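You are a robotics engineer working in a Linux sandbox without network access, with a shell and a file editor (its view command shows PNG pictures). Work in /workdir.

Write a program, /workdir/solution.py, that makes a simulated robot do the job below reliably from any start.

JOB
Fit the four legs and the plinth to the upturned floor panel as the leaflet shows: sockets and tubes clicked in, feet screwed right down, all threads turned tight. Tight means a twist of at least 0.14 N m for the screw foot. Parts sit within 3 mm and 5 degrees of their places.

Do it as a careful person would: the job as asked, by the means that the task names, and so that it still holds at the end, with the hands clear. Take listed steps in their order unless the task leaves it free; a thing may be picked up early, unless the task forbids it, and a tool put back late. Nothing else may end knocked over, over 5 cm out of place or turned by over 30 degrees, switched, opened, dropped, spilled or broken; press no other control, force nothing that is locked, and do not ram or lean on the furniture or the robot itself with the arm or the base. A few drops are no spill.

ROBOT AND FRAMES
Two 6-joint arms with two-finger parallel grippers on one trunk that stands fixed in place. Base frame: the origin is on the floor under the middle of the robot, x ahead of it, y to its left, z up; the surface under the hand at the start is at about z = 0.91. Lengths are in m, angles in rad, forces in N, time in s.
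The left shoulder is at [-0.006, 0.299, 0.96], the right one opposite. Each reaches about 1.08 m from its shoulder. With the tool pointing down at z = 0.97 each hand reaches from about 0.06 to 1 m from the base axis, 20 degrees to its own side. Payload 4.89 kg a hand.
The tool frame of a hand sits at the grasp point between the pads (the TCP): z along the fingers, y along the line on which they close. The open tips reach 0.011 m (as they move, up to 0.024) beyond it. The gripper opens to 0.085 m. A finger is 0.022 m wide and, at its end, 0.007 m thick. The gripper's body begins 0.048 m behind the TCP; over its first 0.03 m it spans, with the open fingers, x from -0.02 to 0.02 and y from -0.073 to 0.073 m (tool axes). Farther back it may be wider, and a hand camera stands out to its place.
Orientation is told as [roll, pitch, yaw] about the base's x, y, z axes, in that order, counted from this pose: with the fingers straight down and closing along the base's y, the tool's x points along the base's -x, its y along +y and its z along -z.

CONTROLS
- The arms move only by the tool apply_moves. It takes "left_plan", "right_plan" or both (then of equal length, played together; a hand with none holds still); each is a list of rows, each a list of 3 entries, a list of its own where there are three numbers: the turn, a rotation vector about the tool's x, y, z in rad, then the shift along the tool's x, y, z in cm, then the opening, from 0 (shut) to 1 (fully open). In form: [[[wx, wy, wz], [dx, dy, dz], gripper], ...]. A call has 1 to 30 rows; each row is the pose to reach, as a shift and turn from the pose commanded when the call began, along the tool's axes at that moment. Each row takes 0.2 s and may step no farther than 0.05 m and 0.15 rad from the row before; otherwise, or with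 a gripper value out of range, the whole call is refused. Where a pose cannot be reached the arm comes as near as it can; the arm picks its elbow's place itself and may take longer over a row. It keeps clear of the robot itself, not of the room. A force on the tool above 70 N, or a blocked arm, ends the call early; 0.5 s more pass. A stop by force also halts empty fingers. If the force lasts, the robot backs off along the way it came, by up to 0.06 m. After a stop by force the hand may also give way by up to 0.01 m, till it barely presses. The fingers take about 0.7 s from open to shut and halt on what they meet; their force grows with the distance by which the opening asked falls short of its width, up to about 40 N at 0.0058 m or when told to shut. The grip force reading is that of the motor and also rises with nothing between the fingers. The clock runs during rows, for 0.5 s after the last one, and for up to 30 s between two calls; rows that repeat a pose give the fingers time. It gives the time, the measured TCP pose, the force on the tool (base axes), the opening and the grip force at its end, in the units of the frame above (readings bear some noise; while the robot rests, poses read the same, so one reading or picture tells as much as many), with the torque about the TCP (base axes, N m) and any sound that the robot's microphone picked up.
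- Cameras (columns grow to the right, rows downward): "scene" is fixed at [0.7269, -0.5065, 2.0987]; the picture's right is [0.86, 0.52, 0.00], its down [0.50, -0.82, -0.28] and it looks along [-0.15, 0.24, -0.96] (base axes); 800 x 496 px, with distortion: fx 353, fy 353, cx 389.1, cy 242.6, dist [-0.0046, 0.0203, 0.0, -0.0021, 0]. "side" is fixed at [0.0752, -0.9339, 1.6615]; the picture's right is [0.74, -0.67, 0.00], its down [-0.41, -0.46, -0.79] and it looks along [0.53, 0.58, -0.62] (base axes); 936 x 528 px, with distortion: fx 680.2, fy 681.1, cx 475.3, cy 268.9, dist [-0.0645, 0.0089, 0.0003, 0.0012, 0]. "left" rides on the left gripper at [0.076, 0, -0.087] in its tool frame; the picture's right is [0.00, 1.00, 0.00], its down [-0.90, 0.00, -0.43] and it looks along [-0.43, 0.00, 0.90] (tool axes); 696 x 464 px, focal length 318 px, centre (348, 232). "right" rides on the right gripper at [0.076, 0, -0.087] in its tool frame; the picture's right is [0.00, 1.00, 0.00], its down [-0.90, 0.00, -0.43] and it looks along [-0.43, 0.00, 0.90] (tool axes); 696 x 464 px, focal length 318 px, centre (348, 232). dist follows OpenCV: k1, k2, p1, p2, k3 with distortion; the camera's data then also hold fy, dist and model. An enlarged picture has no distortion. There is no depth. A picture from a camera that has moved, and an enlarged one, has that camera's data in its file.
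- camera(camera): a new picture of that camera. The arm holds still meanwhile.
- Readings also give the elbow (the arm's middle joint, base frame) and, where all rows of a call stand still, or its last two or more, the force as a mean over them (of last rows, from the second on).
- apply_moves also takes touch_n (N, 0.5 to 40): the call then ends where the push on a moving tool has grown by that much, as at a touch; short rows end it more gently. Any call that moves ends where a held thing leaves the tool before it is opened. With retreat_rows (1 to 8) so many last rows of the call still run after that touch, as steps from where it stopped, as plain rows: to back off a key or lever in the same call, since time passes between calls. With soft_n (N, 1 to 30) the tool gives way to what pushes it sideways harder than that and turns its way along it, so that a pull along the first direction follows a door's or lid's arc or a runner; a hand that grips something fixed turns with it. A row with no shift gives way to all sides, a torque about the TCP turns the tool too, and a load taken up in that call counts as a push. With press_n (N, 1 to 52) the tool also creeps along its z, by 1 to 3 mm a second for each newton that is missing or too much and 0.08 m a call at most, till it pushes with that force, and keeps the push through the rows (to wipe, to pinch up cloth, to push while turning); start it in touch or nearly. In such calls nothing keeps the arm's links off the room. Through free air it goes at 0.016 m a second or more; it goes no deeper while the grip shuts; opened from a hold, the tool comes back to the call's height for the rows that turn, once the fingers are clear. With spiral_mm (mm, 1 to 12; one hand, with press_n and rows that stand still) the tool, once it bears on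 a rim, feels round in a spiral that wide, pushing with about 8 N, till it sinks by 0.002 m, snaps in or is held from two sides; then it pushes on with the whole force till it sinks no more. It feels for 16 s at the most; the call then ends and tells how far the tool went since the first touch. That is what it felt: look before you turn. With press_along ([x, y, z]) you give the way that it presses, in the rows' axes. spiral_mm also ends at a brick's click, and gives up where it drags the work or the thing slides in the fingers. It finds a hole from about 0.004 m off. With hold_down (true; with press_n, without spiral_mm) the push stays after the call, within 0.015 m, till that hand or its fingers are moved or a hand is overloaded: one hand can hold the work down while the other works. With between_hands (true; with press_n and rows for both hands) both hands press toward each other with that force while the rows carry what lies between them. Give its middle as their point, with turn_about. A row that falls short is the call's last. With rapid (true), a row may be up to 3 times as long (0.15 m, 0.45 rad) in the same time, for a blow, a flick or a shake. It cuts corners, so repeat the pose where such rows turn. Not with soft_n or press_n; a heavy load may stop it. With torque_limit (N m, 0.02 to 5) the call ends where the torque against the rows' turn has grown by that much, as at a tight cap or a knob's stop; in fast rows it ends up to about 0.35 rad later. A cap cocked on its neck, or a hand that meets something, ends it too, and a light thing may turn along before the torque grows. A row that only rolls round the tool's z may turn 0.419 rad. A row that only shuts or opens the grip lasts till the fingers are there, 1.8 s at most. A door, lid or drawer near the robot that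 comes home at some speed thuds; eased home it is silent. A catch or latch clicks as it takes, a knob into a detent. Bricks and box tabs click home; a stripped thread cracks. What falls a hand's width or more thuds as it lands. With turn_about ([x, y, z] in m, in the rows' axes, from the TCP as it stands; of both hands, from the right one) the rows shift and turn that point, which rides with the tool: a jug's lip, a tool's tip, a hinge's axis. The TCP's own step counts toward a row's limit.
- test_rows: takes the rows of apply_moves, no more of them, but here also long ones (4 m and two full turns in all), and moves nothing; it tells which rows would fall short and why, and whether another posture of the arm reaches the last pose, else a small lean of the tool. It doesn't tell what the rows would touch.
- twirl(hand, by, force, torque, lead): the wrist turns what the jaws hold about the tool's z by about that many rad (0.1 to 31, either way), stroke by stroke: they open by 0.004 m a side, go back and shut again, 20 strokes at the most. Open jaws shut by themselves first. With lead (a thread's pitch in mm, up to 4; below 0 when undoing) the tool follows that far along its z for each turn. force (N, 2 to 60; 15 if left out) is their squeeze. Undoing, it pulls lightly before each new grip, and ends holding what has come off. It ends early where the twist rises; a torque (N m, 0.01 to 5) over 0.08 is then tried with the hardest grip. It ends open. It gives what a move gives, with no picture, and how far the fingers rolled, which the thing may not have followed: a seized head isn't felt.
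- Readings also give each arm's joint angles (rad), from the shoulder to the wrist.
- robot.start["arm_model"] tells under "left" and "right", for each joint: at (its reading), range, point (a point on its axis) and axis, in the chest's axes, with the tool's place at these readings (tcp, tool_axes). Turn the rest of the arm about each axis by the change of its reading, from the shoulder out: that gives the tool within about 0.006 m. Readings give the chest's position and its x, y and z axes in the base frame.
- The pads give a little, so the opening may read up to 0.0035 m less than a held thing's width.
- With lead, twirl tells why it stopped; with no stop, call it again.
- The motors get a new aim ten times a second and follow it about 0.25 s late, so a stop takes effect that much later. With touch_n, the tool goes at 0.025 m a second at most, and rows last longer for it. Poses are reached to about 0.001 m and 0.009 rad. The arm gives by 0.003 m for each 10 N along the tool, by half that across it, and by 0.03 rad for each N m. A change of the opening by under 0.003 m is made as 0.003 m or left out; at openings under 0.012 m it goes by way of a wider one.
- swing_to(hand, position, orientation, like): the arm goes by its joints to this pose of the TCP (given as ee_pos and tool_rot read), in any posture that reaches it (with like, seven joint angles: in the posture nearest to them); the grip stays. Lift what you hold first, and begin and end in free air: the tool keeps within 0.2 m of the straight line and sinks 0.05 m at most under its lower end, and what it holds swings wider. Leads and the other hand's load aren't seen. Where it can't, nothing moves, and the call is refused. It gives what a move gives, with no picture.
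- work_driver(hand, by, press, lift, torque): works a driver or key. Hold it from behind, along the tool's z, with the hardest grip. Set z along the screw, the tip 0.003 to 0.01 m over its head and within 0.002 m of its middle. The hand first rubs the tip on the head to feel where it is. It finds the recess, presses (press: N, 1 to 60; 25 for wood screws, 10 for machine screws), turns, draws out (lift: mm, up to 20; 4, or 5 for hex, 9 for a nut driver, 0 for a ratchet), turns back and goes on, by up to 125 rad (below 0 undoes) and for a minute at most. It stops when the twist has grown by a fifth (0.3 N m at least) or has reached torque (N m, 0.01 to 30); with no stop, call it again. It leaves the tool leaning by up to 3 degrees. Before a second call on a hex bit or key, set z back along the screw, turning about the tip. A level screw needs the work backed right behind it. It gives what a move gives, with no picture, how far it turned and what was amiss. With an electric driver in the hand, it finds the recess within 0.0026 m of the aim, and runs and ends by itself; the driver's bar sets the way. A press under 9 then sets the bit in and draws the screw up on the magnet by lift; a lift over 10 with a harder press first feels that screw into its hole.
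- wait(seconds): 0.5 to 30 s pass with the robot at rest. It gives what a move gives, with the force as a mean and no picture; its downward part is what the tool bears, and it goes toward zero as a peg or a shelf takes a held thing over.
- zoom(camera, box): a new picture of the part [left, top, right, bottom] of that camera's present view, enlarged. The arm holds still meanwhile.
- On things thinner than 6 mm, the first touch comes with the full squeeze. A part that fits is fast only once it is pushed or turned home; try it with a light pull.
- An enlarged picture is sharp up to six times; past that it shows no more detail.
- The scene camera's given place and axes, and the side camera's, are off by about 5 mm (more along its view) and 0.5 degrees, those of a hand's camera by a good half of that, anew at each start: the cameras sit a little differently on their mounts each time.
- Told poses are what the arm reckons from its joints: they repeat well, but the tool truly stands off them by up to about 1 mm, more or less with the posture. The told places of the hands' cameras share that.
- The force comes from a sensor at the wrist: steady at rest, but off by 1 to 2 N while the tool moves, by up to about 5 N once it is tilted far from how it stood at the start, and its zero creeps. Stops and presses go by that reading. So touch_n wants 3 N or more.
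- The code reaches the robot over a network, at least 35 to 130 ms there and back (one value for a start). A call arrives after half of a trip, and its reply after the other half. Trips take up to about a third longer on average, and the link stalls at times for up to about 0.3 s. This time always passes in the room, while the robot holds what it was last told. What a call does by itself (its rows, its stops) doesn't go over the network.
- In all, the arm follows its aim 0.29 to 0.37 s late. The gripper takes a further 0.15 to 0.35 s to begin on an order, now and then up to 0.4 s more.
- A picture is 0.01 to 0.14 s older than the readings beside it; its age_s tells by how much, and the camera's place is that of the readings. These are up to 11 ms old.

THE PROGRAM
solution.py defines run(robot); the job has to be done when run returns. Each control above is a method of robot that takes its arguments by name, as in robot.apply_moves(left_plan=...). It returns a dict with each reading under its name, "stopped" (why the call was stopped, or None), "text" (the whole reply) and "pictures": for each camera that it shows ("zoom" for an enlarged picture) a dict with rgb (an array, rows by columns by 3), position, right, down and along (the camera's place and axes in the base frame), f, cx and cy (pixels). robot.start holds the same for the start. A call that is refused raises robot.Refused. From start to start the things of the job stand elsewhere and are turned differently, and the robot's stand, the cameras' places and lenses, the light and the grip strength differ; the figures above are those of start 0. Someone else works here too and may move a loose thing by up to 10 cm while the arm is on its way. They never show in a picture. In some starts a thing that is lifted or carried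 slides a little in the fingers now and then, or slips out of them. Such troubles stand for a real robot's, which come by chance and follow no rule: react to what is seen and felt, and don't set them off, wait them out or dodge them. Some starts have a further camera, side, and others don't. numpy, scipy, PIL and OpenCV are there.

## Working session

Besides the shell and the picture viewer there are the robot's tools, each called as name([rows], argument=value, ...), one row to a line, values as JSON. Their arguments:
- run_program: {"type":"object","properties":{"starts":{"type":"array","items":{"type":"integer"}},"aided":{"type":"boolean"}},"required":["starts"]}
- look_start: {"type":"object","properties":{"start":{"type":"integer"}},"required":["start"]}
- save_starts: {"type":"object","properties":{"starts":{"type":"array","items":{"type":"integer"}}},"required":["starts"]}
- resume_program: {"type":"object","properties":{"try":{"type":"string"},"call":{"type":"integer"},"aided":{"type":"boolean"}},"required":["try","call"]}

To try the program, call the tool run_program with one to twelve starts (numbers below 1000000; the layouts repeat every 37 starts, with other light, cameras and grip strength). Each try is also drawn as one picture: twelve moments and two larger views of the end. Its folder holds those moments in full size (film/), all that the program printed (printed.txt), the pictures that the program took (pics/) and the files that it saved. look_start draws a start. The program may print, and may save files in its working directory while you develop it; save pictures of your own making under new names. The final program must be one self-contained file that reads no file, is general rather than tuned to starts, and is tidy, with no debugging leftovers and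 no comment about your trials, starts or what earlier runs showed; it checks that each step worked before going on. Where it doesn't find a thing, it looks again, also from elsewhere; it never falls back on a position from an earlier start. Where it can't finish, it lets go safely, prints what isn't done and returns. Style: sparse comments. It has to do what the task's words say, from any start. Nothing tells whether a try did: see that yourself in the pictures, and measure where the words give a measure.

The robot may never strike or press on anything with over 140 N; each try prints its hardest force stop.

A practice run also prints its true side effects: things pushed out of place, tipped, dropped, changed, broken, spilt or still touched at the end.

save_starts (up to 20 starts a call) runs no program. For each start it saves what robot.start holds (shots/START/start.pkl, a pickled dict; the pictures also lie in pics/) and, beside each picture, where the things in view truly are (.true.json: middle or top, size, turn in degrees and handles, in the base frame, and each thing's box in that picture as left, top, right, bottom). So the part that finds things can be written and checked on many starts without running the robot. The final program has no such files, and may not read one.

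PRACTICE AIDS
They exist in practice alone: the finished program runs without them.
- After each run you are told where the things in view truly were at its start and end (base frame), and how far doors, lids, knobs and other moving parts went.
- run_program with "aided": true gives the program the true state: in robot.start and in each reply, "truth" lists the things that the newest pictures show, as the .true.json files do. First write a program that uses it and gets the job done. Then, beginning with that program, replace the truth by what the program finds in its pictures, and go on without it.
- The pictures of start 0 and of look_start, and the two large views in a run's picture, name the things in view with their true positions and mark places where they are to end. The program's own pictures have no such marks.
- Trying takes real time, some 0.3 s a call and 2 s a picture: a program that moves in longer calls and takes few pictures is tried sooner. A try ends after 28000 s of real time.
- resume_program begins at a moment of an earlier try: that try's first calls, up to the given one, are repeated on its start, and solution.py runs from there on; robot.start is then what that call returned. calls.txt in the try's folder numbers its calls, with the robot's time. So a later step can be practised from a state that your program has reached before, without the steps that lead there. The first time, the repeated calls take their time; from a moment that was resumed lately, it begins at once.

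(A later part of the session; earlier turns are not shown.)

run_program(starts=[0,1,2,4], aided=true)

```text
start 0: the program ran to its end; ended at 165 s after 74 calls; force stops 0; side effects: legs socket is still touched; picture: runs/017_start0/film.png
truly, at the start (base frame, m): unit floor panel middle [0.574, -0.046, 0.928], turned -90.0 degrees; plinth board middle [0.852, -0.024, 0.991], turned -83.0 degrees; leg socket middle [0.483, 0.204, 0.947], turned -89.0 degrees; leg socket middle [0.422, 0.283, 0.94], turned -174.0 degrees; leg socket middle [0.42, -0.301, 0.938], turned -134.0 degrees; leg socket middle [0.442, -0.398, 0.941], turned -26.0 degrees; leg tube middle [0.569, 0.225, 0.935], turned 151.0 degrees; leg tube middle [0.639, 0.259, 0.935], turned 155.0 degrees; leg tube middle [0.572, -0.301, 0.935], turned -167.0 degrees; leg tube middle [0.555, -0.418, 0.935], turned -170.0 degrees; screw foot middle [0.513, 0.356, 0.935], turned -39.0 degrees; screw foot middle [0.743, 0.335, 0.944], turned 172.0 degrees; screw foot middle [0.656, -0.305, 0.944], turned 72.0 degrees; screw foot middle [0.66, -0.431, 0.944], turned 165.0 degrees; leg parts board middle [0.583, -0.055, 0.925], turned -89.0 degrees
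truly, at the end (base frame, m): unit floor panel middle [0.575, -0.05, 0.928], turned -90.0 degrees; plinth board middle [0.852, -0.024, 0.991], turned -83.0 degrees; leg socket middle [0.483, 0.204, 0.947], turned -89.0 degrees; leg socket middle [0.422, 0.283, 0.94], turned -174.0 degrees; leg socket middle [0.42, -0.301, 0.938], turned -134.0 degrees; leg socket middle [0.62, -0.178, 1.169], turned -17.0 degrees; leg tube middle [0.569, 0.225, 0.935], turned 132.0 degrees; leg tube middle [0.639, 0.259, 0.935], turned 147.0 degrees; leg tube middle [0.572, -0.301, 0.935], turned -175.0 degrees; leg tube middle [0.555, -0.418, 0.935], turned 141.0 degrees; screw foot middle [0.513, 0.356, 0.935], turned -39.0 degrees; screw foot middle [0.743, 0.336, 0.944], turned 172.0 degrees; screw foot middle [0.656, -0.305, 0.944], turned 72.0 degrees; screw foot middle [0.66, -0.431, 0.944], turned 165.0 degrees; leg parts board middle [0.583, -0.055, 0.925], turned -89.0 degrees; plinth stand middle [0.865, -0.022, 0.929], turned -83.0 degrees
Trying again: the socket cannot be set in as it is held.
Trying again: there is no place to lay the socket down.
Trying again: there is no place to lay the socket down.
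Trying again: there is no place to lay the socket down.
Trying again: there is no place to lay the socket down.
Trying again: there is no place to lay the socket down.
Trying again: there is no place to lay the socket down.
Trying again: there is no place to lay the socket down.
Trying again: there is no place to lay the socket down.
Trying again: there is no place to lay the socket down.
Trying again: there is no place to lay the socket down.
Trying again: there is no place to lay the socket down.
Trying again: there is no place to lay the socket down.
Trying again: there is no place to lay the socket down.
Trying again: there is no place to lay the socket down.
Trying again: there is no place to lay the socket down.
Trying again: there is no place to lay the socket down.
Trying again: there is no place to lay the socket down.
Trying again: there is no place to lay the socket down.
Trying again: there is no place to lay the socket down.
Traceback (most recent call last):
  File "solution.py", line 1575, in run
    try: _run(_Rb(robot))
         ~~~~^^^^^^^^^^^^
  File "solution.py", line 1508, in run
    job.fit_all(shape)
    ~~~~~~~~~~~^^^^^^^
  File "solution.py", line 1501, in fit_all
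    self.persist(lambda: self.advance(shape), lambda: all((shape, h) in self.secured for h in range(len(HOLES))), 20)
    ~~~~~~~~~~~~^^^^^^^^^^^^^^^^^^^^^^^^^^^^^^^^^^^^^^^^^^^^^^^^^^^^^^^^^^^^^^^^^^^^^^^^^^^^^^^^^^^^^^^^^^^^^^^^^^^^^
  File "solution.py", line 1486, in persist
    raise Mishap('too many tries')
<run_path>.Mishap: too many tries

end t=165 calls 74 pics 28 cpu 25

start 1: the program ran to its end; ended at 2085 s after 1096 calls; force stops 0; side effects: none; picture: runs/017_start1/film.png
truly, at the start (base frame, m): unit floor panel middle [0.639, 0.0, 0.928], turned -90.0 degrees; plinth board middle [0.904, 0.055, 0.991], turned -94.0 degrees; leg socket middle [0.541, 0.26, 0.947], turned -90.0 degrees; leg socket middle [0.566, 0.421, 0.932], turned 56.0 degrees; leg socket middle [0.499, -0.302, 0.941], turned -36.0 degrees; leg socket middle [0.501, -0.423, 0.932], turned -172.0 degrees; leg tube middle [0.612, 0.318, 0.935], turned -56.0 degrees; leg tube middle [0.734, 0.432, 0.926], turned 89.0 degrees; leg tube middle [0.623, -0.286, 0.935], turned -45.0 degrees; leg tube middle [0.693, -0.329, 0.935], turned -44.0 degrees; screw foot middle [0.686, 0.288, 0.944], turned 139.0 degrees; screw foot middle [0.83, 0.332, 0.933], turned 91.0 degrees; screw foot middle [0.712, -0.263, 0.944], turned 104.0 degrees; screw foot middle [0.825, -0.309, 0.933], turned -118.0 degrees; leg parts board middle [0.639, 0.0, 0.925], turned -90.0 degrees
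truly, at the end (base frame, m): unit floor panel middle [0.65, 0.005, 0.928], turned -106.0 degrees; plinth board middle [0.904, 0.055, 0.991], turned -94.0 degrees; leg socket middle [0.728, 0.118, 0.948], turned -147.0 degrees; leg socket middle [0.584, 0.159, 0.948], turned 138.0 degrees; leg socket middle [0.512, -0.09, 0.948], turned -29.0 degrees; leg socket middle [0.656, -0.132, 0.948], turned 41.0 degrees; leg tube middle [0.584, 0.159, 1.0], turned 45.0 degrees; leg tube middle [0.728, 0.118, 1.0], turned 98.0 degrees; leg tube middle [0.656, -0.132, 1.0], turned 180.0 degrees; leg tube middle [0.512, -0.09, 1.0], turned 135.0 degrees; screw foot middle [0.686, 0.289, 0.944], turned 139.0 degrees; screw foot middle [0.83, 0.332, 0.929], turned 94.0 degrees; screw foot middle [0.656, -0.132, 1.062], turned -86.0 degrees; screw foot middle [0.825, -0.308, 0.933], turned -122.0 degrees; leg parts board middle [0.639, 0.001, 0.925], turned -90.0 degrees; plinth stand middle [0.918, 0.054, 0.929], turned -94.0 degrees
Trying again: a socket was moved.
Trying again: the tube cannot be set in as it is held.
Traceback (most recent call last):
  File "solution.py", line 1575, in run
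    try: _run(_Rb(robot))
         ~~~~^^^^^^^^^^^^
  File "solution.py", line 1508, in run
    job.fit_all(shape)
    ~~~~~~~~~~~^^^^^^^
  File "solution.py", line 1501, in fit_all
    self.persist(lambda: self.advance(shape), lambda: all((shape, h) in self.secured for h in range(len(HOLES))), 20)
    ~~~~~~~~~~~~^^^^^^^^^^^^^^^^^^^^^^^^^^^^^^^^^^^^^^^^^^^^^^^^^^^^^^^^^^^^^^^^^^^^^^^^^^^^^^^^^^^^^^^^^^^^^^^^^^^^^
  File "solution.py", line 1486, in persist
    raise Mishap('too many tries')
<run_path>.Mishap: too many tries

end t=2085 calls 1096 pics 127 cpu 77

start 2: the program ran to its end; ended at 2506 s after 1392 calls; force stops 0; side effects: none; picture: runs/017_start2/film.png
truly, at the start (base frame, m): unit floor panel middle [0.739, -0.05, 0.928], turned -90.0 degrees; plinth board middle [0.967, -0.037, 0.991], turned -90.0 degrees; leg socket middle [0.708, 0.21, 0.941], turned 66.0 degrees; leg socket middle [0.59, 0.312, 0.941], turned -36.0 degrees; leg socket middle [0.59, -0.286, 0.941], turned 174.0 degrees; leg socket middle [0.591, -0.458, 0.931], turned 63.0 degrees; leg tube middle [0.812, 0.195, 0.976], turned -152.0 degrees; leg tube middle [0.792, 0.274, 0.935], turned -35.0 degrees; leg tube middle [0.784, -0.299, 0.935], turned 27.0 degrees; leg tube middle [0.762, -0.434, 0.935], turned 56.0 degrees; screw foot middle [0.919, 0.228, 0.935], turned 133.0 degrees; screw foot middle [0.799, 0.364, 0.935], turned -92.0 degrees; screw foot middle [0.862, -0.31, 0.945], turned -90.0 degrees; screw foot middle [0.84, -0.475, 0.929], turned 170.0 degrees; leg parts board middle [0.739, -0.05, 0.925], turned -90.0 degrees
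truly, at the end (base frame, m): unit floor panel middle [0.715, -0.059, 0.928], turned -97.0 degrees; plinth board middle [0.967, -0.037, 0.991], turned -90.0 degrees; leg socket middle [0.775, 0.065, 0.948], turned -11.0 degrees; leg socket middle [0.627, 0.084, 0.948], turned -62.0 degrees; leg socket middle [0.594, -0.174, 0.948], turned -173.0 degrees; leg socket middle [0.742, -0.193, 0.948], turned 161.0 degrees; leg tube middle [0.627, 0.084, 1.0], turned 142.0 degrees; leg tube middle [0.775, 0.065, 1.0], turned 23.0 degrees; leg tube middle [0.594, -0.174, 1.0], turned -67.0 degrees; leg tube middle [0.742, -0.193, 1.0], turned -158.0 degrees; screw foot middle [0.919, 0.228, 0.935], turned 133.0 degrees; screw foot middle [0.775, 0.065, 1.062], turned -152.0 degrees; screw foot middle [0.859, -0.31, 0.945], turned -90.0 degrees; screw foot middle [0.838, -0.476, 0.929], turned 170.0 degrees; leg parts board middle [0.736, -0.051, 0.925], turned -90.0 degrees; plinth stand middle [0.981, -0.037, 0.929], turned -90.0 degrees
Traceback (most recent call last):
  File "solution.py", line 1575, in run
    try: _run(_Rb(robot))
         ~~~~^^^^^^^^^^^^
  File "solution.py", line 1508, in run
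    job.fit_all(shape)
    ~~~~~~~~~~~^^^^^^^
  File "solution.py", line 1501, in fit_all
    self.persist(lambda: self.advance(shape), lambda: all((shape, h) in self.secured for h in range(len(HOLES))), 20)
    ~~~~~~~~~~~~^^^^^^^^^^^^^^^^^^^^^^^^^^^^^^^^^^^^^^^^^^^^^^^^^^^^^^^^^^^^^^^^^^^^^^^^^^^^^^^^^^^^^^^^^^^^^^^^^^^^^
  File "solution.py", line 1486, in persist
    raise Mishap('too many tries')
<run_path>.Mishap: too many tries

end t=2506 calls 1392 pics 115 cpu 57

start 4: the program ran to its end; ended at 2051 s after 1062 calls; force stops 0; side effects: none; picture: runs/017_start4/film.png
truly, at the start (base frame, m): unit floor panel middle [0.585, -0.048, 0.928], turned -91.0 degrees; plinth board middle [0.841, -0.012, 0.991], turned -93.0 degrees; leg socket middle [0.421, 0.222, 0.938], turned 132.0 degrees; leg socket middle [0.512, 0.36, 0.938], turned 8.0 degrees; leg socket middle [0.485, -0.307, 0.947], turned -91.0 degrees; leg socket middle [0.423, -0.444, 0.94], turned 163.0 degrees; leg tube middle [0.637, 0.228, 0.935], turned -3.0 degrees; leg tube middle [0.659, 0.302, 0.935], turned -72.0 degrees; leg tube middle [0.527, -0.367, 0.976], turned -102.0 degrees; leg tube middle [0.559, -0.434, 0.935], turned -62.0 degrees; screw foot middle [0.71, 0.211, 0.945], turned -91.0 degrees; screw foot middle [0.771, 0.354, 0.935], turned 72.0 degrees; screw foot middle [0.705, -0.309, 0.945], turned -91.0 degrees; screw foot middle [0.662, -0.424, 0.944], turned -146.0 degrees; leg parts board middle [0.585, -0.048, 0.925], turned -91.0 degrees
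truly, at the end (base frame, m): unit floor panel middle [0.527, -0.073, 0.928], turned -113.0 degrees; plinth board middle [0.841, -0.012, 0.991], turned -93.0 degrees; leg socket middle [0.479, 0.088, 0.948], turned 93.0 degrees; leg socket middle [0.618, 0.03, 0.948], turned -175.0 degrees; leg socket middle [0.518, -0.21, 0.948], turned -18.0 degrees; leg socket middle [0.379, -0.152, 0.948], turned 79.0 degrees; leg tube middle [0.518, -0.21, 1.0], turned -84.0 degrees; leg tube middle [0.618, 0.03, 1.0], turned -54.0 degrees; leg tube middle [0.479, 0.088, 1.0], turned -109.0 degrees; leg tube middle [0.379, -0.152, 1.0], turned 24.0 degrees; screw foot middle [0.618, 0.03, 1.062], turned 120.0 degrees; screw foot middle [0.771, 0.354, 0.935], turned 72.0 degrees; screw foot middle [0.703, -0.311, 0.945], turned -91.0 degrees; screw foot middle [0.661, -0.425, 0.944], turned -146.0 degrees; leg parts board middle [0.583, -0.05, 0.925], turned -91.0 degrees; plinth stand middle [0.854, -0.013, 0.929], turned -93.0 degrees
Trying again: a socket was moved.
Trying again: the tube cannot be set in as it is held.
Trying again: a tube was not gripped.
Trying again: a tube could not be reached.
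Trying again: a tube could not be reached.
Trying again: a tube was not gripped.
Trying again: a tube was not gripped.
solution.py:1433: RuntimeWarning: invalid value encountered in arccos
  log('tighten', angle, np.degrees(np.arccos(-start[2, 2])), np.degrees(np.arccos(-T[2, 2])), holder=holder.name)
solution.py:1397: RuntimeWarning: invalid value encountered in arccos
  log('stroke', angle, np.degrees(np.arccos(-start[2, 2])))
Trying again: no free way for the left hand.
Traceback (most recent call last):
  File "solution.py", line 1575, in run
    try: _run(_Rb(robot))
         ~~~~^^^^^^^^^^^^
  File "solution.py", line 1508, in run
    job.fit_all(shape)
    ~~~~~~~~~~~^^^^^^^
  File "solution.py", line 1501, in fit_all
    self.persist(lambda: self.advance(shape), lambda: all((shape, h) in self.secured for h in range(len(HOLES))), 20)
    ~~~~~~~~~~~~^^^^^^^^^^^^^^^^^^^^^^^^^^^^^^^^^^^^^^^^^^^^^^^^^^^^^^^^^^^^^^^^^^^^^^^^^^^^^^^^^^^^^^^^^^^^^^^^^^^^^
  File "solution.py", line 1486, in persist
    raise Mishap('too many tries')
<run_path>.Mishap: too many tries

end t=2051 calls 1062 pics 154 cpu 94
```

```bash
cd /workdir; head -20 runs/017_start0/log.txt | cut -c1-200; echo; head -190 runs/017_start2/log.txt | cut -c1-170
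```

```text
  98.2 #51 p24 inspect socket 0.8 [1.06, -0.05, -0.57] ERR [-0.6, 0.5, -1.0] tilt 24.5/26
  98.2 #51 p24 plan 0.91 9.5 -15.0 [45.0, -4.0, 16.0, 0.0]
 101.2 #53 p25 before 0.89 [-2.7, -0.2, 3.8]
 106.0 #55 p25 gripped 41.4
 110.0 #58 p26 in hand 0.72 [8.0, 0.9, -6.1] [0.1, -13.6, 0.0] ERR [-1.3, -0.5, 6.8] tilt 13.4/1
 110.0 #58 p26 panel 0.8 [-0.74, -0.64] PERR [-0.4, 0.2]
 110.0 #58 p26 target 0.7 [-0.13, 0.38] PERR [-1.1, -0.4]
 111.3 #60 p27 in hand 0.69 [-0.14, -0.35, -0.48] [0.18, 0.93, 0.08] ERR [-0.1, -0.2, 6.9] tilt 1.0/13
 111.3 #60 p27 panel 0.73 [0.89, -1.01] PERR [-1.3, -0.0]
 111.3 #60 p27 target 0.7 [-0.71, 0.64] PERR [-0.4, -1.1]
 113.9 #62 p27 lowered 17.1 [0.9, -0.1, 0.2] stopped=stopped in row 4 (right hand): the force on the tool changed by as much as was asked; the commanded pose now lies on the row's line, as far along a
 131.2 #63 p27 spiral [1.6, -0.4, 10.8] [-0.4, -0.9, 7.3]
 133.3 #66 p28 in hand 0.73 [1.52, -0.06, -1.81] [0.1, -4.4, 0.1] ERR [0.4, -0.0, 9.5] tilt 4.0/10
 133.3 #66 p28 panel 0.77 [0.72, -1.77] PERR [-1.1, 0.6]
 133.3 #66 p28 target 0.73 [-0.26, 0.44] PERR [-0.4, -1.2]
 135.8 #68 p28 lowered 18.4 [-0.1, 0.2, 1.0] stopped=stopped in row 3 (right hand): the force on the tool changed by as much as was asked; the commanded pose now lies on the row's line, as far along a
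 153.2 #69 p28 spiral [3.7, -1.2, 13.2] [2.6, -3.3, 7.2]
 154.1 #70 !! Trying again: the socket cannot be set in as it is held.
 156.8 #71 !! Trying again: there is no place to lay the socket down.
 159.6 #72 !! Trying again: there is no place to lay the socket down.

 103.8 #53 p24 inspect socket 0.86 [-0.37, 1.05, -0.28] ERR [-1.5, 0.1, 0.4] tilt 1.7/0
 103.8 #53 p24 plan 0.39 1.68 0.0 [42.0, 0.0, 16.0, 0.0]
 106.5 #55 p25 before 0.86 [0.18, 0.25, 0.65]
 111.6 #57 p25 gripped 42.5
 116.5 #60 p26 in hand 0.85 [1.91, 0.26, -0.4] [0.21, -1.38, 0.01] ERR [-1.9, -1.3, 0.4] tilt 1.1/2
 116.5 #60 p26 panel 0.79 [-0.8, -1.65] PERR [-0.9, 0.2]
 116.5 #60 p26 target 0.74 [-0.04, 0.52] PERR [-1.7, -1.4]
 120.4 #62 p26 lowered 2.55 [0.1, 0.2, 0.9] stopped=stopped in row 11 (right hand): the force on the tool changed by as much as was asked; the commanded pose now lies on 
 121.8 #63 p26 press 25 [-3.8, -1.3, 13.2] 969.5
 123.3 #64 p26 TEXT heard: snap
 123.3 #64 p26 press 40 [-7.9, -2.8, 28.3] 968.2 sounds=heard: snap
 138.1 #72 p28 inspect socket 0.79 [0.09, -0.94, 1.64] ERR [-0.7, -0.6, -0.1] tilt 24.8/26
 138.1 #72 p28 plan 0.65 24.8 0.0 [42.0, 0.0, 16.0, 0.0]
 140.8 #74 p29 before 0.8 [0.76, 0.97, 0.87]
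 146.0 #76 p29 gripped 42.0
 149.5 #79 p30 in hand 0.82 [1.85, 0.67, 0.42] [0.0, -3.1, 0.0] ERR [-1.8, 0.9, 0.7] tilt 3.3/1
 149.5 #79 p30 panel 0.85 [1.44, 2.22] PERR [-1.8, -1.6]
 149.5 #79 p30 target 0.72 [-0.01, -0.24] PERR [-0.4, 0.7]
 153.5 #81 p30 lowered 1.79 [-0.5, -0.2, 0.9] stopped=stopped in row 11 (left hand): the force on the tool changed by as much as was asked; the commanded pose now lies on
 154.9 #82 p30 press 25 [-2.0, 0.2, 13.5] 969.4
 156.2 #83 p30 TEXT heard: snap
 156.2 #83 p30 press 40 [-3.7, 1.4, 28.0] 968.4 sounds=heard: snap
 166.1 #90 p32 inspect socket 0.79 [2.08, -0.32, -0.31] ERR [-0.7, 0.3, -1.6] tilt 26.0/28
 166.1 #90 p32 plan 0.67 26.0 0.0 [42.0, 0.0, 16.0, 0.0]
 168.6 #92 p33 before 0.9 [-1.92, 0.11, 2.47]
 173.7 #94 p33 gripped 42.7
 177.2 #97 p34 in hand 0.83 [2.31, 1.02, -1.77] [0.3, -3.5, 0.1] ERR [-1.9, 1.5, 0.3] tilt 3.6/2
 177.2 #97 p34 panel 0.74 [-0.94, 0.9] PERR [-0.5, 0.9]
 177.2 #97 p34 target 0.73 [1.34, -0.54] PERR [-1.4, 1.8]
 181.0 #99 p34 lowered 2.31 [-0.7, -0.2, 0.9] stopped=stopped in row 11 (left hand): the force on the tool changed by as much as was asked; the commanded pose now lies on
 182.3 #100 p34 press 25 [-3.6, 1.3, 15.8] 967.9
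 183.7 #101 p34 TEXT heard: snap
 183.7 #101 p34 press 40 [-6.8, 3.0, 28.5] 965.8 sounds=heard: snap
 197.2 #109 p36 inspect socket 0.84 [0.97, 1.07, -0.65] ERR [-1.5, -0.3, -0.4] tilt 27.4/28
 197.2 #109 p36 plan 0.65 27.4 0.0 [42.0, 0.0, 16.0, 0.0]
 199.7 #111 p37 before 0.9 [-1.88, -0.74, 0.66]
 204.7 #113 p37 gripped 41.5
 207.9 #116 p38 in hand 0.84 [2.28, 0.0, -0.76] [-0.0, -3.3, -0.0] ERR [-1.5, -1.1, 0.5] tilt 3.6/1
 207.9 #116 p38 panel 0.74 [-1.79, -2.83] PERR [-1.1, 1.3]
 207.9 #116 p38 target 0.74 [1.28, 0.75] PERR [-2.9, -1.5]
 211.7 #118 p38 lowered 2.59 [-0.9, 0.8, 1.4] stopped=stopped in row 11 (right hand): the force on the tool changed by as much as was asked; the commanded pose now lies o
 213.0 #119 p38 press 25 [-3.0, 0.4, 15.9] 969.1
 214.4 #120 p38 TEXT heard: snap
 214.4 #120 p38 press 40 [-9.2, -2.8, 30.8] 968.0 sounds=heard: snap
 229.4 #128 p40 inspect tube 0.75 [1.68, -1.09, -0.42] ERR [-0.7, -0.3, -0.5] tilt 89.6/90
 229.4 #128 p40 plan 2.08 31.4 58.1 [62.9, 12.6, 12.0, -0.0]
 232.6 #130 p41 before 0.89 [-0.64, 1.23, -0.11]
 237.7 #132 p41 gripped 31.7
 244.1 #135 p42 in hand 0.9 [-0.9, 0.7, -4.1] [0.34, -0.43, -0.65] ERR [-3.1, 2.3, 2.1] tilt 0.8/0
 244.1 #135 p42 panel 0.66 [-1.59, 2.03] PERR [-2.2, -0.8]
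 244.1 #135 p42 target 0.8 [-1.31, 1.49] PERR [-3.8, 1.2]
 247.2 #137 p42 lowered 25.3 [1.1, -1.4, 0.9] stopped=stopped in row 7 (left hand): the force on the tool changed by as much as was asked; the commanded pose now lies on 
 250.4 #138 p42 spiral [1.3, -1.0, 3.1] [-0.3, -0.2, 1.6]
 251.6 #139 p42 press 25 [-2.7, 1.0, 12.1] 1005.7
 252.9 #140 p42 press 40 [-7.1, 3.1, 22.5] 1005.2
 254.3 #141 p42 TEXT heard: snap
 254.3 #141 p42 press 48 [-9.4, 6.6, 29.9] 1004.3 sounds=heard: snap
 269.5 #149 p44 inspect tube 0.82 [-0.05, -0.16, 0.3] ERR [-2.2, -0.1, 0.3] tilt 88.6/90
 269.5 #149 p44 plan 1.65 9.3 79.4 [108.6, 11.8, 20.0, -1.0]
 273.9 #151 p45 before 0.92 [1.43, -0.62, -0.51]
 278.2 #153 p45 gripped 31.7
 283.5 #156 p46 in hand 0.88 [5.6, 0.2, -4.0] [0.2, 0.1, -1.11] ERR [-3.9, -3.9, -4.5] tilt 0.9/2
 283.5 #156 p46 panel 0.48 [-11.8, -4.1] PERR [-3.8, 1.8]
 283.5 #156 p46 target 0 [0.0, 0.0] PERR [-15.6, -2.3]
 293.9 #160 p48 panel 0.57 [-1.89, 1.21] PERR [-0.6, 0.7]
 295.0 #162 p49 in hand 0.84 [-0.91, -0.21, 0.62] [0.02, 0.46, -0.06] ERR [-3.9, -4.1, -4.1] tilt 0.4/1
 295.0 #162 p49 panel 0.48 [-10.6, -2.6] PERR [-2.5, 1.9]
 295.0 #162 p49 target 0 [0.0, 0.0] PERR [-13.1, -0.7]
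 303.6 #166 p51 panel 0.56 [-1.37, -0.18] PERR [-1.1, 2.3]
 304.7 #168 p52 in hand 0.86 [-0.08, 0.36, 0.06] [-0.03, 0.24, 0.07] ERR [-3.7, -3.4, -3.0] tilt 0.4/1
 304.7 #168 p52 panel 0.48 [-10.1, -2.9] PERR [-2.5, 2.1]
 304.7 #168 p52 target 0 [0.0, 0.0] PERR [-12.5, -0.8]
 313.2 #172 p54 panel 0.56 [4.1, -0.2] PERR [-6.5, 2.2]
 316.7 #174 p54 lowered 22.6 [0.8, 0.7, 1.4] stopped=stopped in row 9 (right hand): the force on the tool changed by as much as was asked; the commanded pose now lies on 
 330.3 #175 p54 spiral [-3.0, -7.3, -2.2] [0.2, 0.4, 1.7]
 331.4 #176 p54 press 25 [-0.7, -0.2, 11.7] 1053.1
 332.6 #177 p54 press 40 [-2.9, -0.3, 23.5] 1052.9
 333.7 #178 p54 TEXT heard: snap
 333.7 #178 p54 press 48 [-3.0, 0.7, 31.9] 1051.7 sounds=heard: snap
 349.6 #186 p56 inspect tube 0.81 [1.4, -0.89, -0.89] ERR [-1.5, -0.7, 0.5] tilt 89.9/90
 349.6 #186 p56 plan 1.22 7.9 82.1 [99.5, 14.7, 20.0, -0.3]
 354.0 #188 p57 before 0.88 [0.04, 0.31, 1.21]
 359.0 #190 p57 gripped 31.7
 368.1 #194 p58 in hand 0.82 [-0.8, 0.1, 3.1] [-0.0, -6.1, 0.3] ERR [-4.0, 6.1, 3.1] tilt 6.3/1
 368.1 #194 p58 panel 0 [0.0, 0.0] PERR [-5.4, -5.3]
 368.1 #194 p58 target 0 [0.0, 0.0] PERR [-5.4, -5.3]
 376.6 #198 p60 panel 0.55 [4.1, 0.6] PERR [-5.4, 0.7]
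 383.0 #200 p61 in hand 0.81 [5.9, -0.0, -7.5] [0.1, 6.2, -0.2] ERR [-5.6, -2.9, -3.7] tilt 6.2/6
 383.0 #200 p61 panel 0.72 [-4.6, -3.0] PERR [-1.3, 1.3]
 383.0 #200 p61 target 0 [0.0, 0.0] PERR [-5.8, -1.7]
 391.5 #204 p63 panel 0.56 [3.7, 0.7] PERR [-5.8, 1.3]
 397.7 #206 p64 in hand 0.37 [-0.24, -0.21, 1.09] [0.0, -3.5, 0.0] ERR [1.6, -1.8, -3.1] tilt 3.7/0
 397.7 #206 p64 panel 0 [0.0, 0.0] PERR [-2.1, 1.9]
 397.7 #206 p64 target 0 [0.0, 0.0] PERR [-2.1, 1.9]
 406.2 #210 p66 panel 0.58 [3.6, -0.3] PERR [-5.1, 1.9]
 411.8 #212 p66 lowered 0.71 [0.3, 0.2, 0.3] stopped=stopped in row 19 (right hand): the force on the tool changed by as much as was asked; the commanded pose now lies on
 412.9 #213 p66 press 25 [2.1, -2.1, 10.3] 1045.9
 414.1 #214 p66 press 40 [4.7, -3.8, 23.8] 1044.7
 415.2 #215 p66 TEXT heard: snap
 415.2 #215 p66 press 48 [6.6, -7.3, 37.6] 1043.6 sounds=heard: snap
 429.3 #223 p68 inspect tube 0.82 [0.98, -0.02, 0.24] ERR [-0.3, 0.9, -1.7] tilt 0.4/0
 429.3 #223 p68 plan 0.1 0.35 0.0 [109.0, 0.0, 16.0, 0.0]
 432.6 #225 p69 before 0.85 [-1.2, -1.0, 3.6]
 437.7 #227 p69 gripped 32.4
 441.5 #230 p70 in hand 0.81 [3.1, 0.7, -4.4] [0.7, -0.57, 0.11] ERR [-2.2, 0.8, 2.6] tilt 1.2/1
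 441.5 #230 p70 panel 0.71 [-1.37, -0.63] PERR [-1.9, 1.9]
 441.5 #230 p70 target 0.78 [1.67, -1.05] PERR [-3.3, 1.3]
 446.9 #232 p70 lowered 3.7 [-0.6, 0.5, 1.5] stopped=stopped in row 19 (left hand): the force on the tool changed by as much as was asked; the commanded pose now lies on 
 448.3 #233 p70 press 25 [-1.6, 1.1, 16.9] 1050.9
 449.6 #234 p70 TEXT heard: snap
 449.6 #234 p70 press 40 [-5.3, 4.9, 29.7] 1049.6 sounds=heard: snap
 459.9 #241 p72 inspect foot 0.86 [0.83, -0.7, 1.17] ERR [-0.9, 0.1, 0.0] tilt 0.5/0
 459.9 #241 p72 plan 0.57 0.49 0.0 [46.0, 0.0, 16.0, 0.0]
 464.8 #243 p73 before 0.88 [0.06, 0.16, -0.57]
 469.6 #245 p73 gripped 48.0
 473.6 #248 p74 in hand 0.87 [-0.08, 0.01, 1.4] [0.06, -0.14, 0.0] ERR [0.5, 0.5, -1.1] tilt 0.4/0
 473.6 #248 p74 panel 0.57 [0.61, -0.41] PERR [-1.9, 0.8]
 473.6 #248 p74 target 0.64 [-0.82, -0.57] PERR [-1.3, 0.4]
 477.1 #250 p74 lowered 16.8 [0.5, 0.2, 0.2] stopped=stopped in row 9 (left hand): the force on the tool changed by as much as was asked; the commanded pose now lies on t
 495.3 #251 p74 spiral [8.2, -1.4, 7.5] [3.3, 9.5, 8.1]
 500.2 #255 p75 panel 0.69 [0.01, 1.91] PERR [1.0, -0.6]
 500.2 #255 p75 target 0.37 [3.9, -0.9] PERR [1.0, 1.3]
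 500.2 #255 p75 stroke 5.7 0.0
 516.3 #262 p75 turned [0.12, -0.03, 0.01] [5.6, -2.3, 4.0]
 532.6 #270 p75 turned [0.22, -0.25, 0.0] [7.1, 5.1, 9.1]
 549.3 #278 p75 turned [-0.05, 0.0, 0.04] [0.8, 3.3, 2.3]
 561.5 #284 p75 turned [0.1, -0.08, -0.2] [-0.1, 0.1, -0.1] stopped=stopped in row 8 (left hand): the torque grew by the amount asked; the commanded pose is now the measu
 565.8 #288 p76 panel 0.69 [-1.59, 2.36] PERR [2.9, -1.7]
 565.8 #288 p76 target 0.61 [-3.3, -0.4] PERR [1.3, 0.7]
 565.8 #288 p76 tighten 1.95 24.0 60.0 holder=left
 586.5 #295 p76 twist -0.03 [-0.11, 0.01, -0.09] [-0.5, -0.1, 1.9] [2.2, -0.0, 4.6] stopped=stopped in row 7 (right hand): the torque grew by the amount asked; the comman
 592.0 #299 p76 twist 0.0 [-0.15, 0.01, -0.05] [-0.3, 0.1, 1.3] [0.18, -0.01, 0.03] stopped=stopped in row 3 (right hand): the torque grew by the amount asked; the comman
 597.4 #303 p76 twist -0.02 [-0.11, 0.0, -0.02] [-0.7, -0.1, 1.6] [0.3, 0.11, 0.29] stopped=stopped in row 3 (right hand): the torque grew by the amount asked; the comman
 603.0 #307 p76 twist 0.01 [-0.14, -0.01, -0.02] [-0.7, 0.7, 1.8] [0.25, -0.12, 0.18] stopped=stopped in row 3 (right hand): the torque grew by the amount asked; the comm
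 608.7 #311 p76 twist 0.02 [-0.16, -0.05, -0.03] [-0.7, -0.5, 1.3] [0.24, 0.11, 0.03] stopped=stopped in row 3 (right hand): the torque grew by the amount asked; the comm
 614.1 #315 p76 twist -0.01 [-0.11, -0.02, 0.01] [-1.1, 1.0, 1.7] [0.3, -0.12, 0.29] stopped=stopped in row 3 (right hand): the torque grew by the amount asked; the comma
 619.6 #319 p76 twist 0.0 [-0.15, -0.05, 0.01] [-1.1, -0.4, 2.3] [0.41, 0.05, 0.29] stopped=stopped in row 3 (right hand): the torque grew by the amount asked; the comman
 625.2 #323 p76 twist 0.01 [-0.17, -0.06, -0.02] [-1.2, -0.5, 1.8] [0.34, 0.22, 0.13] stopped=stopped in row 3 (right hand): the torque grew by the amount asked; the comm
 630.9 #327 p76 twist 0.01 [-0.12, -0.05, 0.0] [-0.8, 0.1, 1.5] [0.29, -0.01, 0.39] stopped=stopped in row 3 (right hand): the torque grew by the amount asked; the comman
 636.5 #331 p76 twist 0.02 [-0.13, -0.01, -0.04] [-1.0, 0.3, 1.3] [0.3, -0.06, 0.29] stopped=stopped in row 3 (right hand): the torque grew by the amount asked; the comma
 642.0 #335 p76 twist 0.01 [-0.08, 0.0, -0.03] [-0.9, -0.2, 2.3] [0.37, -0.01, 0.18] stopped=stopped in row 3 (right hand): the torque grew by the amount asked; the comma
 648.5 #339 p76 twist -0.02 [-0.1, -0.01, 0.03] [-0.9, 1.2, 1.2] [0.44, -0.12, 0.08] stopped=stopped in row 3 (right hand): the torque grew by the amount asked; the comma
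 663.0 #347 p77 panel 0.73 [1.32, 0.04] PERR [-1.0, 0.3]
 663.0 #347 p77 target 0.6 [-3.0, -0.4] PERR [0.4, 0.3]
 663.0 #347 p77 stroke 5.6 0.0
 674.6 #352 p77 turned [0.14, 0.08, -0.2] [0.0, 2.1, 2.0] stopped=stopped in row 2 (left hand): the torque grew by the amount asked; the commanded pose is now the measure
 679.9 #356 p78 panel 0.65 [4.4, 1.1] PERR [-2.7, -0.1]
 679.9 #356 p78 target 0.62 [-3.5, -0.9] PERR [1.8, 1.0]
 679.9 #356 p78 tighten 1.95 24.0 60.0 holder=left
 700.8 #363 p78 twist -0.02 [-0.12, 0.02, -0.04] [1.0, 0.1, 1.7] [2.0, 0.1, 4.6] stopped=stopped in row 7 (right hand): the torque grew by the amount asked; the commanded
 706.3 #367 p78 twist 0.0 [-0.26, -0.01, -0.05] [0.2, 0.3, 1.0] [0.15, -0.01, 0.09] stopped=stopped in row 3 (right hand): the torque grew by the amount asked; the comman
 711.9 #371 p78 twist 0.02 [-0.16, -0.03, -0.03] [-0.9, 0.8, 1.5] [0.35, -0.01, 0.4] stopped=stopped in row 3 (right hand): the torque grew by the amount asked; the comma
 717.4 #375 p78 twist -0.02 [-0.19, -0.11, 0.02] [-1.2, 0.0, 1.1] [0.41, 0.11, 0.4] stopped=stopped in row 3 (right hand): the torque grew by the amount asked; the comman
 723.0 #379 p78 twist 0.02 [-0.21, -0.01, -0.05] [-0.8, 0.8, 0.9] [0.36, -0.01, 0.3] stopped=stopped in row 3 (right hand): the torque grew by the amount asked; the comma
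 729.0 #383 p78 twist -0.01 [-0.12, -0.02, -0.03] [-1.2, 0.7, 1.3] [0.48, -0.01, 0.3] stopped=stopped in row 3 (right hand): the torque grew by the amount asked; the comm
 734.6 #387 p78 twist -0.02 [-0.22, -0.02, 0.02] [-0.6, 0.8, 1.6] [0.31, -0.01, 0.19] stopped=stopped in row 3 (right hand): the torque grew by the amount asked; the comm
 740.1 #391 p78 twist 0.01 [-0.19, -0.02, -0.04] [-0.9, -0.1, 1.9] [0.27, 0.11, 0.09] stopped=stopped in row 3 (right hand): the torque grew by the amount asked; the comm
 745.8 #395 p78 twist 0.01 [-0.09, -0.03, 0.01] [-0.8, 0.5, 1.5] [0.34, -0.06, 0.51] stopped=stopped in row 3 (right hand): the torque grew by the amount asked; the comma
 751.4 #399 p78 twist 0.04 [-0.09, -0.02, 0.03] [0.0, 0.1, 1.3] [0.36, -0.12, 0.3] stopped=stopped in row 3 (right hand): the torque grew by the amount asked; the command
 757.0 #403 p78 twist 0.02 [-0.18, -0.01, -0.04] [-0.5, 0.5, 0.9] [0.37, -0.18, 0.19] stopped=stopped in row 3 (right hand): the torque grew by the amount asked; the comm
 762.5 #407 p78 twist -0.02 [-0.14, -0.03, -0.03] [-0.1, 0.5, 2.1] [0.09, 0.11, 0.19] stopped=stopped in row 3 (right hand): the torque grew by the amount asked; the comm
 776.5 #415 p79 panel 0.73 [1.08, -0.31] PERR [-0.7, 0.2]
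 776.5 #415 p79 target 0.58 [-3.2, -0.4] PERR [0.3, -0.2]
 776.5 #415 p79 stroke 5.6 0.0
 787.8 #420 p79 turned [0.12, -0.01, -0.19] [0.0, 1.7, 0.1] stopped=stopped in row 2 (left hand): the torque grew by the amount asked; the commanded pose is now the measu
 793.0 #424 p80 panel 0.67 [4.2, 0.8] PERR [-1.8, 0.5]
 793.0 #424 p80 target 0.61 [-3.5, -0.8] PERR [2.4, 1.3]
 793.0 #424 p80 tighten 1.8 24.0 60.0 holder=left
 814.8 #431 p80 twist 0.03 [-0.23, 0.05, -0.25] [-0.2, -0.4, 1.8] [2.4, -0.0, 5.1] stopped=stopped in row 8 (right hand): the torque grew by the amount asked; the command
 820.4 #435 p80 twist 0.01 [-0.14, 0.06, -0.2] [-0.3, 1.1, 1.5] [0.44, -0.12, 0.34] stopped=stopped in row 3 (right hand): the torque grew by the amount asked; the comman
 826.0 #439 p80 twist -0.01 [-0.12, 0.09, -0.18] [-0.4, 0.5, 1.0] [0.49, -0.01, 0.34] stopped=stopped in row 3 (right hand): the torque grew by the amount asked; the comm
 831.5 #443 p80 twist -0.02 [-0.11, 0.03, -0.17] [0.0, 0.9, 1.7] [0.48, -0.06, 0.18] stopped=stopped in row 3 (right hand): the torque grew by the amount asked; the comma
 836.8 #447 p80 twist 0.01 [-0.09, 0.05, -0.18] [-0.8, 1.1, 1.0] [0.1, -0.12, 0.23] stopped=stopped in row 3 (right hand): the torque grew by the amount asked; the comman
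 842.6 #451 p80 twist 0.01 [-0.13, 0.06, -0.15] [-0.4, 0.7, 2.2] [0.32, 0.22, 0.07] stopped=stopped in row 3 (right hand): the torque grew by the amount asked; the comman
 848.3 #455 p80 twist 0.01 [-0.11, 0.05, -0.24] [-0.3, 1.0, 1.8] [0.25, -0.01, 0.18] stopped=stopped in row 3 (right hand): the torque grew by the amount asked; the comma
 853.7 #459 p80 twist -0.01 [-0.13, -0.02, -0.17] [-0.7, 0.8, 2.4] [0.48, -0.01, 0.44] stopped=stopped in row 3 (right hand): the torque grew by the amount asked; the com
 859.3 #463 p80 twist -0.01 [-0.16, 0.04, -0.18] [-0.4, 1.1, 1.2] [0.13, -0.06, 0.28] stopped=stopped in row 3 (right hand): the torque grew by the amount asked; the comm
 865.0 #467 p80 twist 0.0 [-0.14, 0.02, -0.15] [-0.7, 2.0, 1.7] [0.39, 0.16, -0.03] stopped=stopped in row 3 (right hand): the torque grew by the amount asked; the comman
 870.6 #471 p80 twist 0.02 [-0.15, 0.0, -0.16] [-1.3, 0.9, 1.6] [0.31, -0.12, 0.44] stopped=stopped in row 3 (right hand): the torque grew by the amount asked; the comman
 876.0 #475 p80 twist -0.04 [-0.15, 0.01, -0.1] [-1.0, 0.2, 0.8] [0.36, -0.01, 0.55] stopped=stopped in row 3 (right hand): the torque grew by the amount asked; the comma
 881.6 #479 p80 twist 0.0 [-0.11, -0.04, -0.2] [-1.4, 0.4, 1.1] [0.41, 0.11, 0.55] stopped=stopped in row 3 (right hand): the torque grew by the amount asked; the command
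 895.8 #487 p81 panel 0.69 [1.25, 0.05] PERR [-0.1, 0.5]
 895.8 #487 p81 target 0.61 [-2.9, -0.2] PERR [1.2, 0.6]
 895.8 #487 p81 stroke 5.6 0.0
 905.6 #491 p81 turned [0.0, -0.03, -0.16] [0.6, 0.8, 0.3] stopped=stopped in row 2 (left hand): the torque grew by the amount asked; the commanded pose is now the measur
 910.9 #495 p82 panel 0.67 [4.3, 0.5] PERR [-1.7, 0.4]
 910.9 #495 p82 target 0.61 [-3.3, -0.8] PERR [2.5, 0.9]
 910.9 #495 p82 tighten 2.1 24.0 60.0 holder=left
 930.7 #502 p82 twist -0.17 [-0.21, -0.01, 0.07] [-0.6, 1.1, 0.9] [0.65, -0.01, 1.32] stopped=stopped in row 3 (right hand): the torque grew by the amount asked; the comm
 936.3 #506 p82 twist -0.2 [-0.27, 0.0, 0.1] [-0.7, 0.5, 1.3] [0.49, -0.01, 0.85] stopped=stopped in row 3 (right hand): the torque grew by the amount asked; the commande
```

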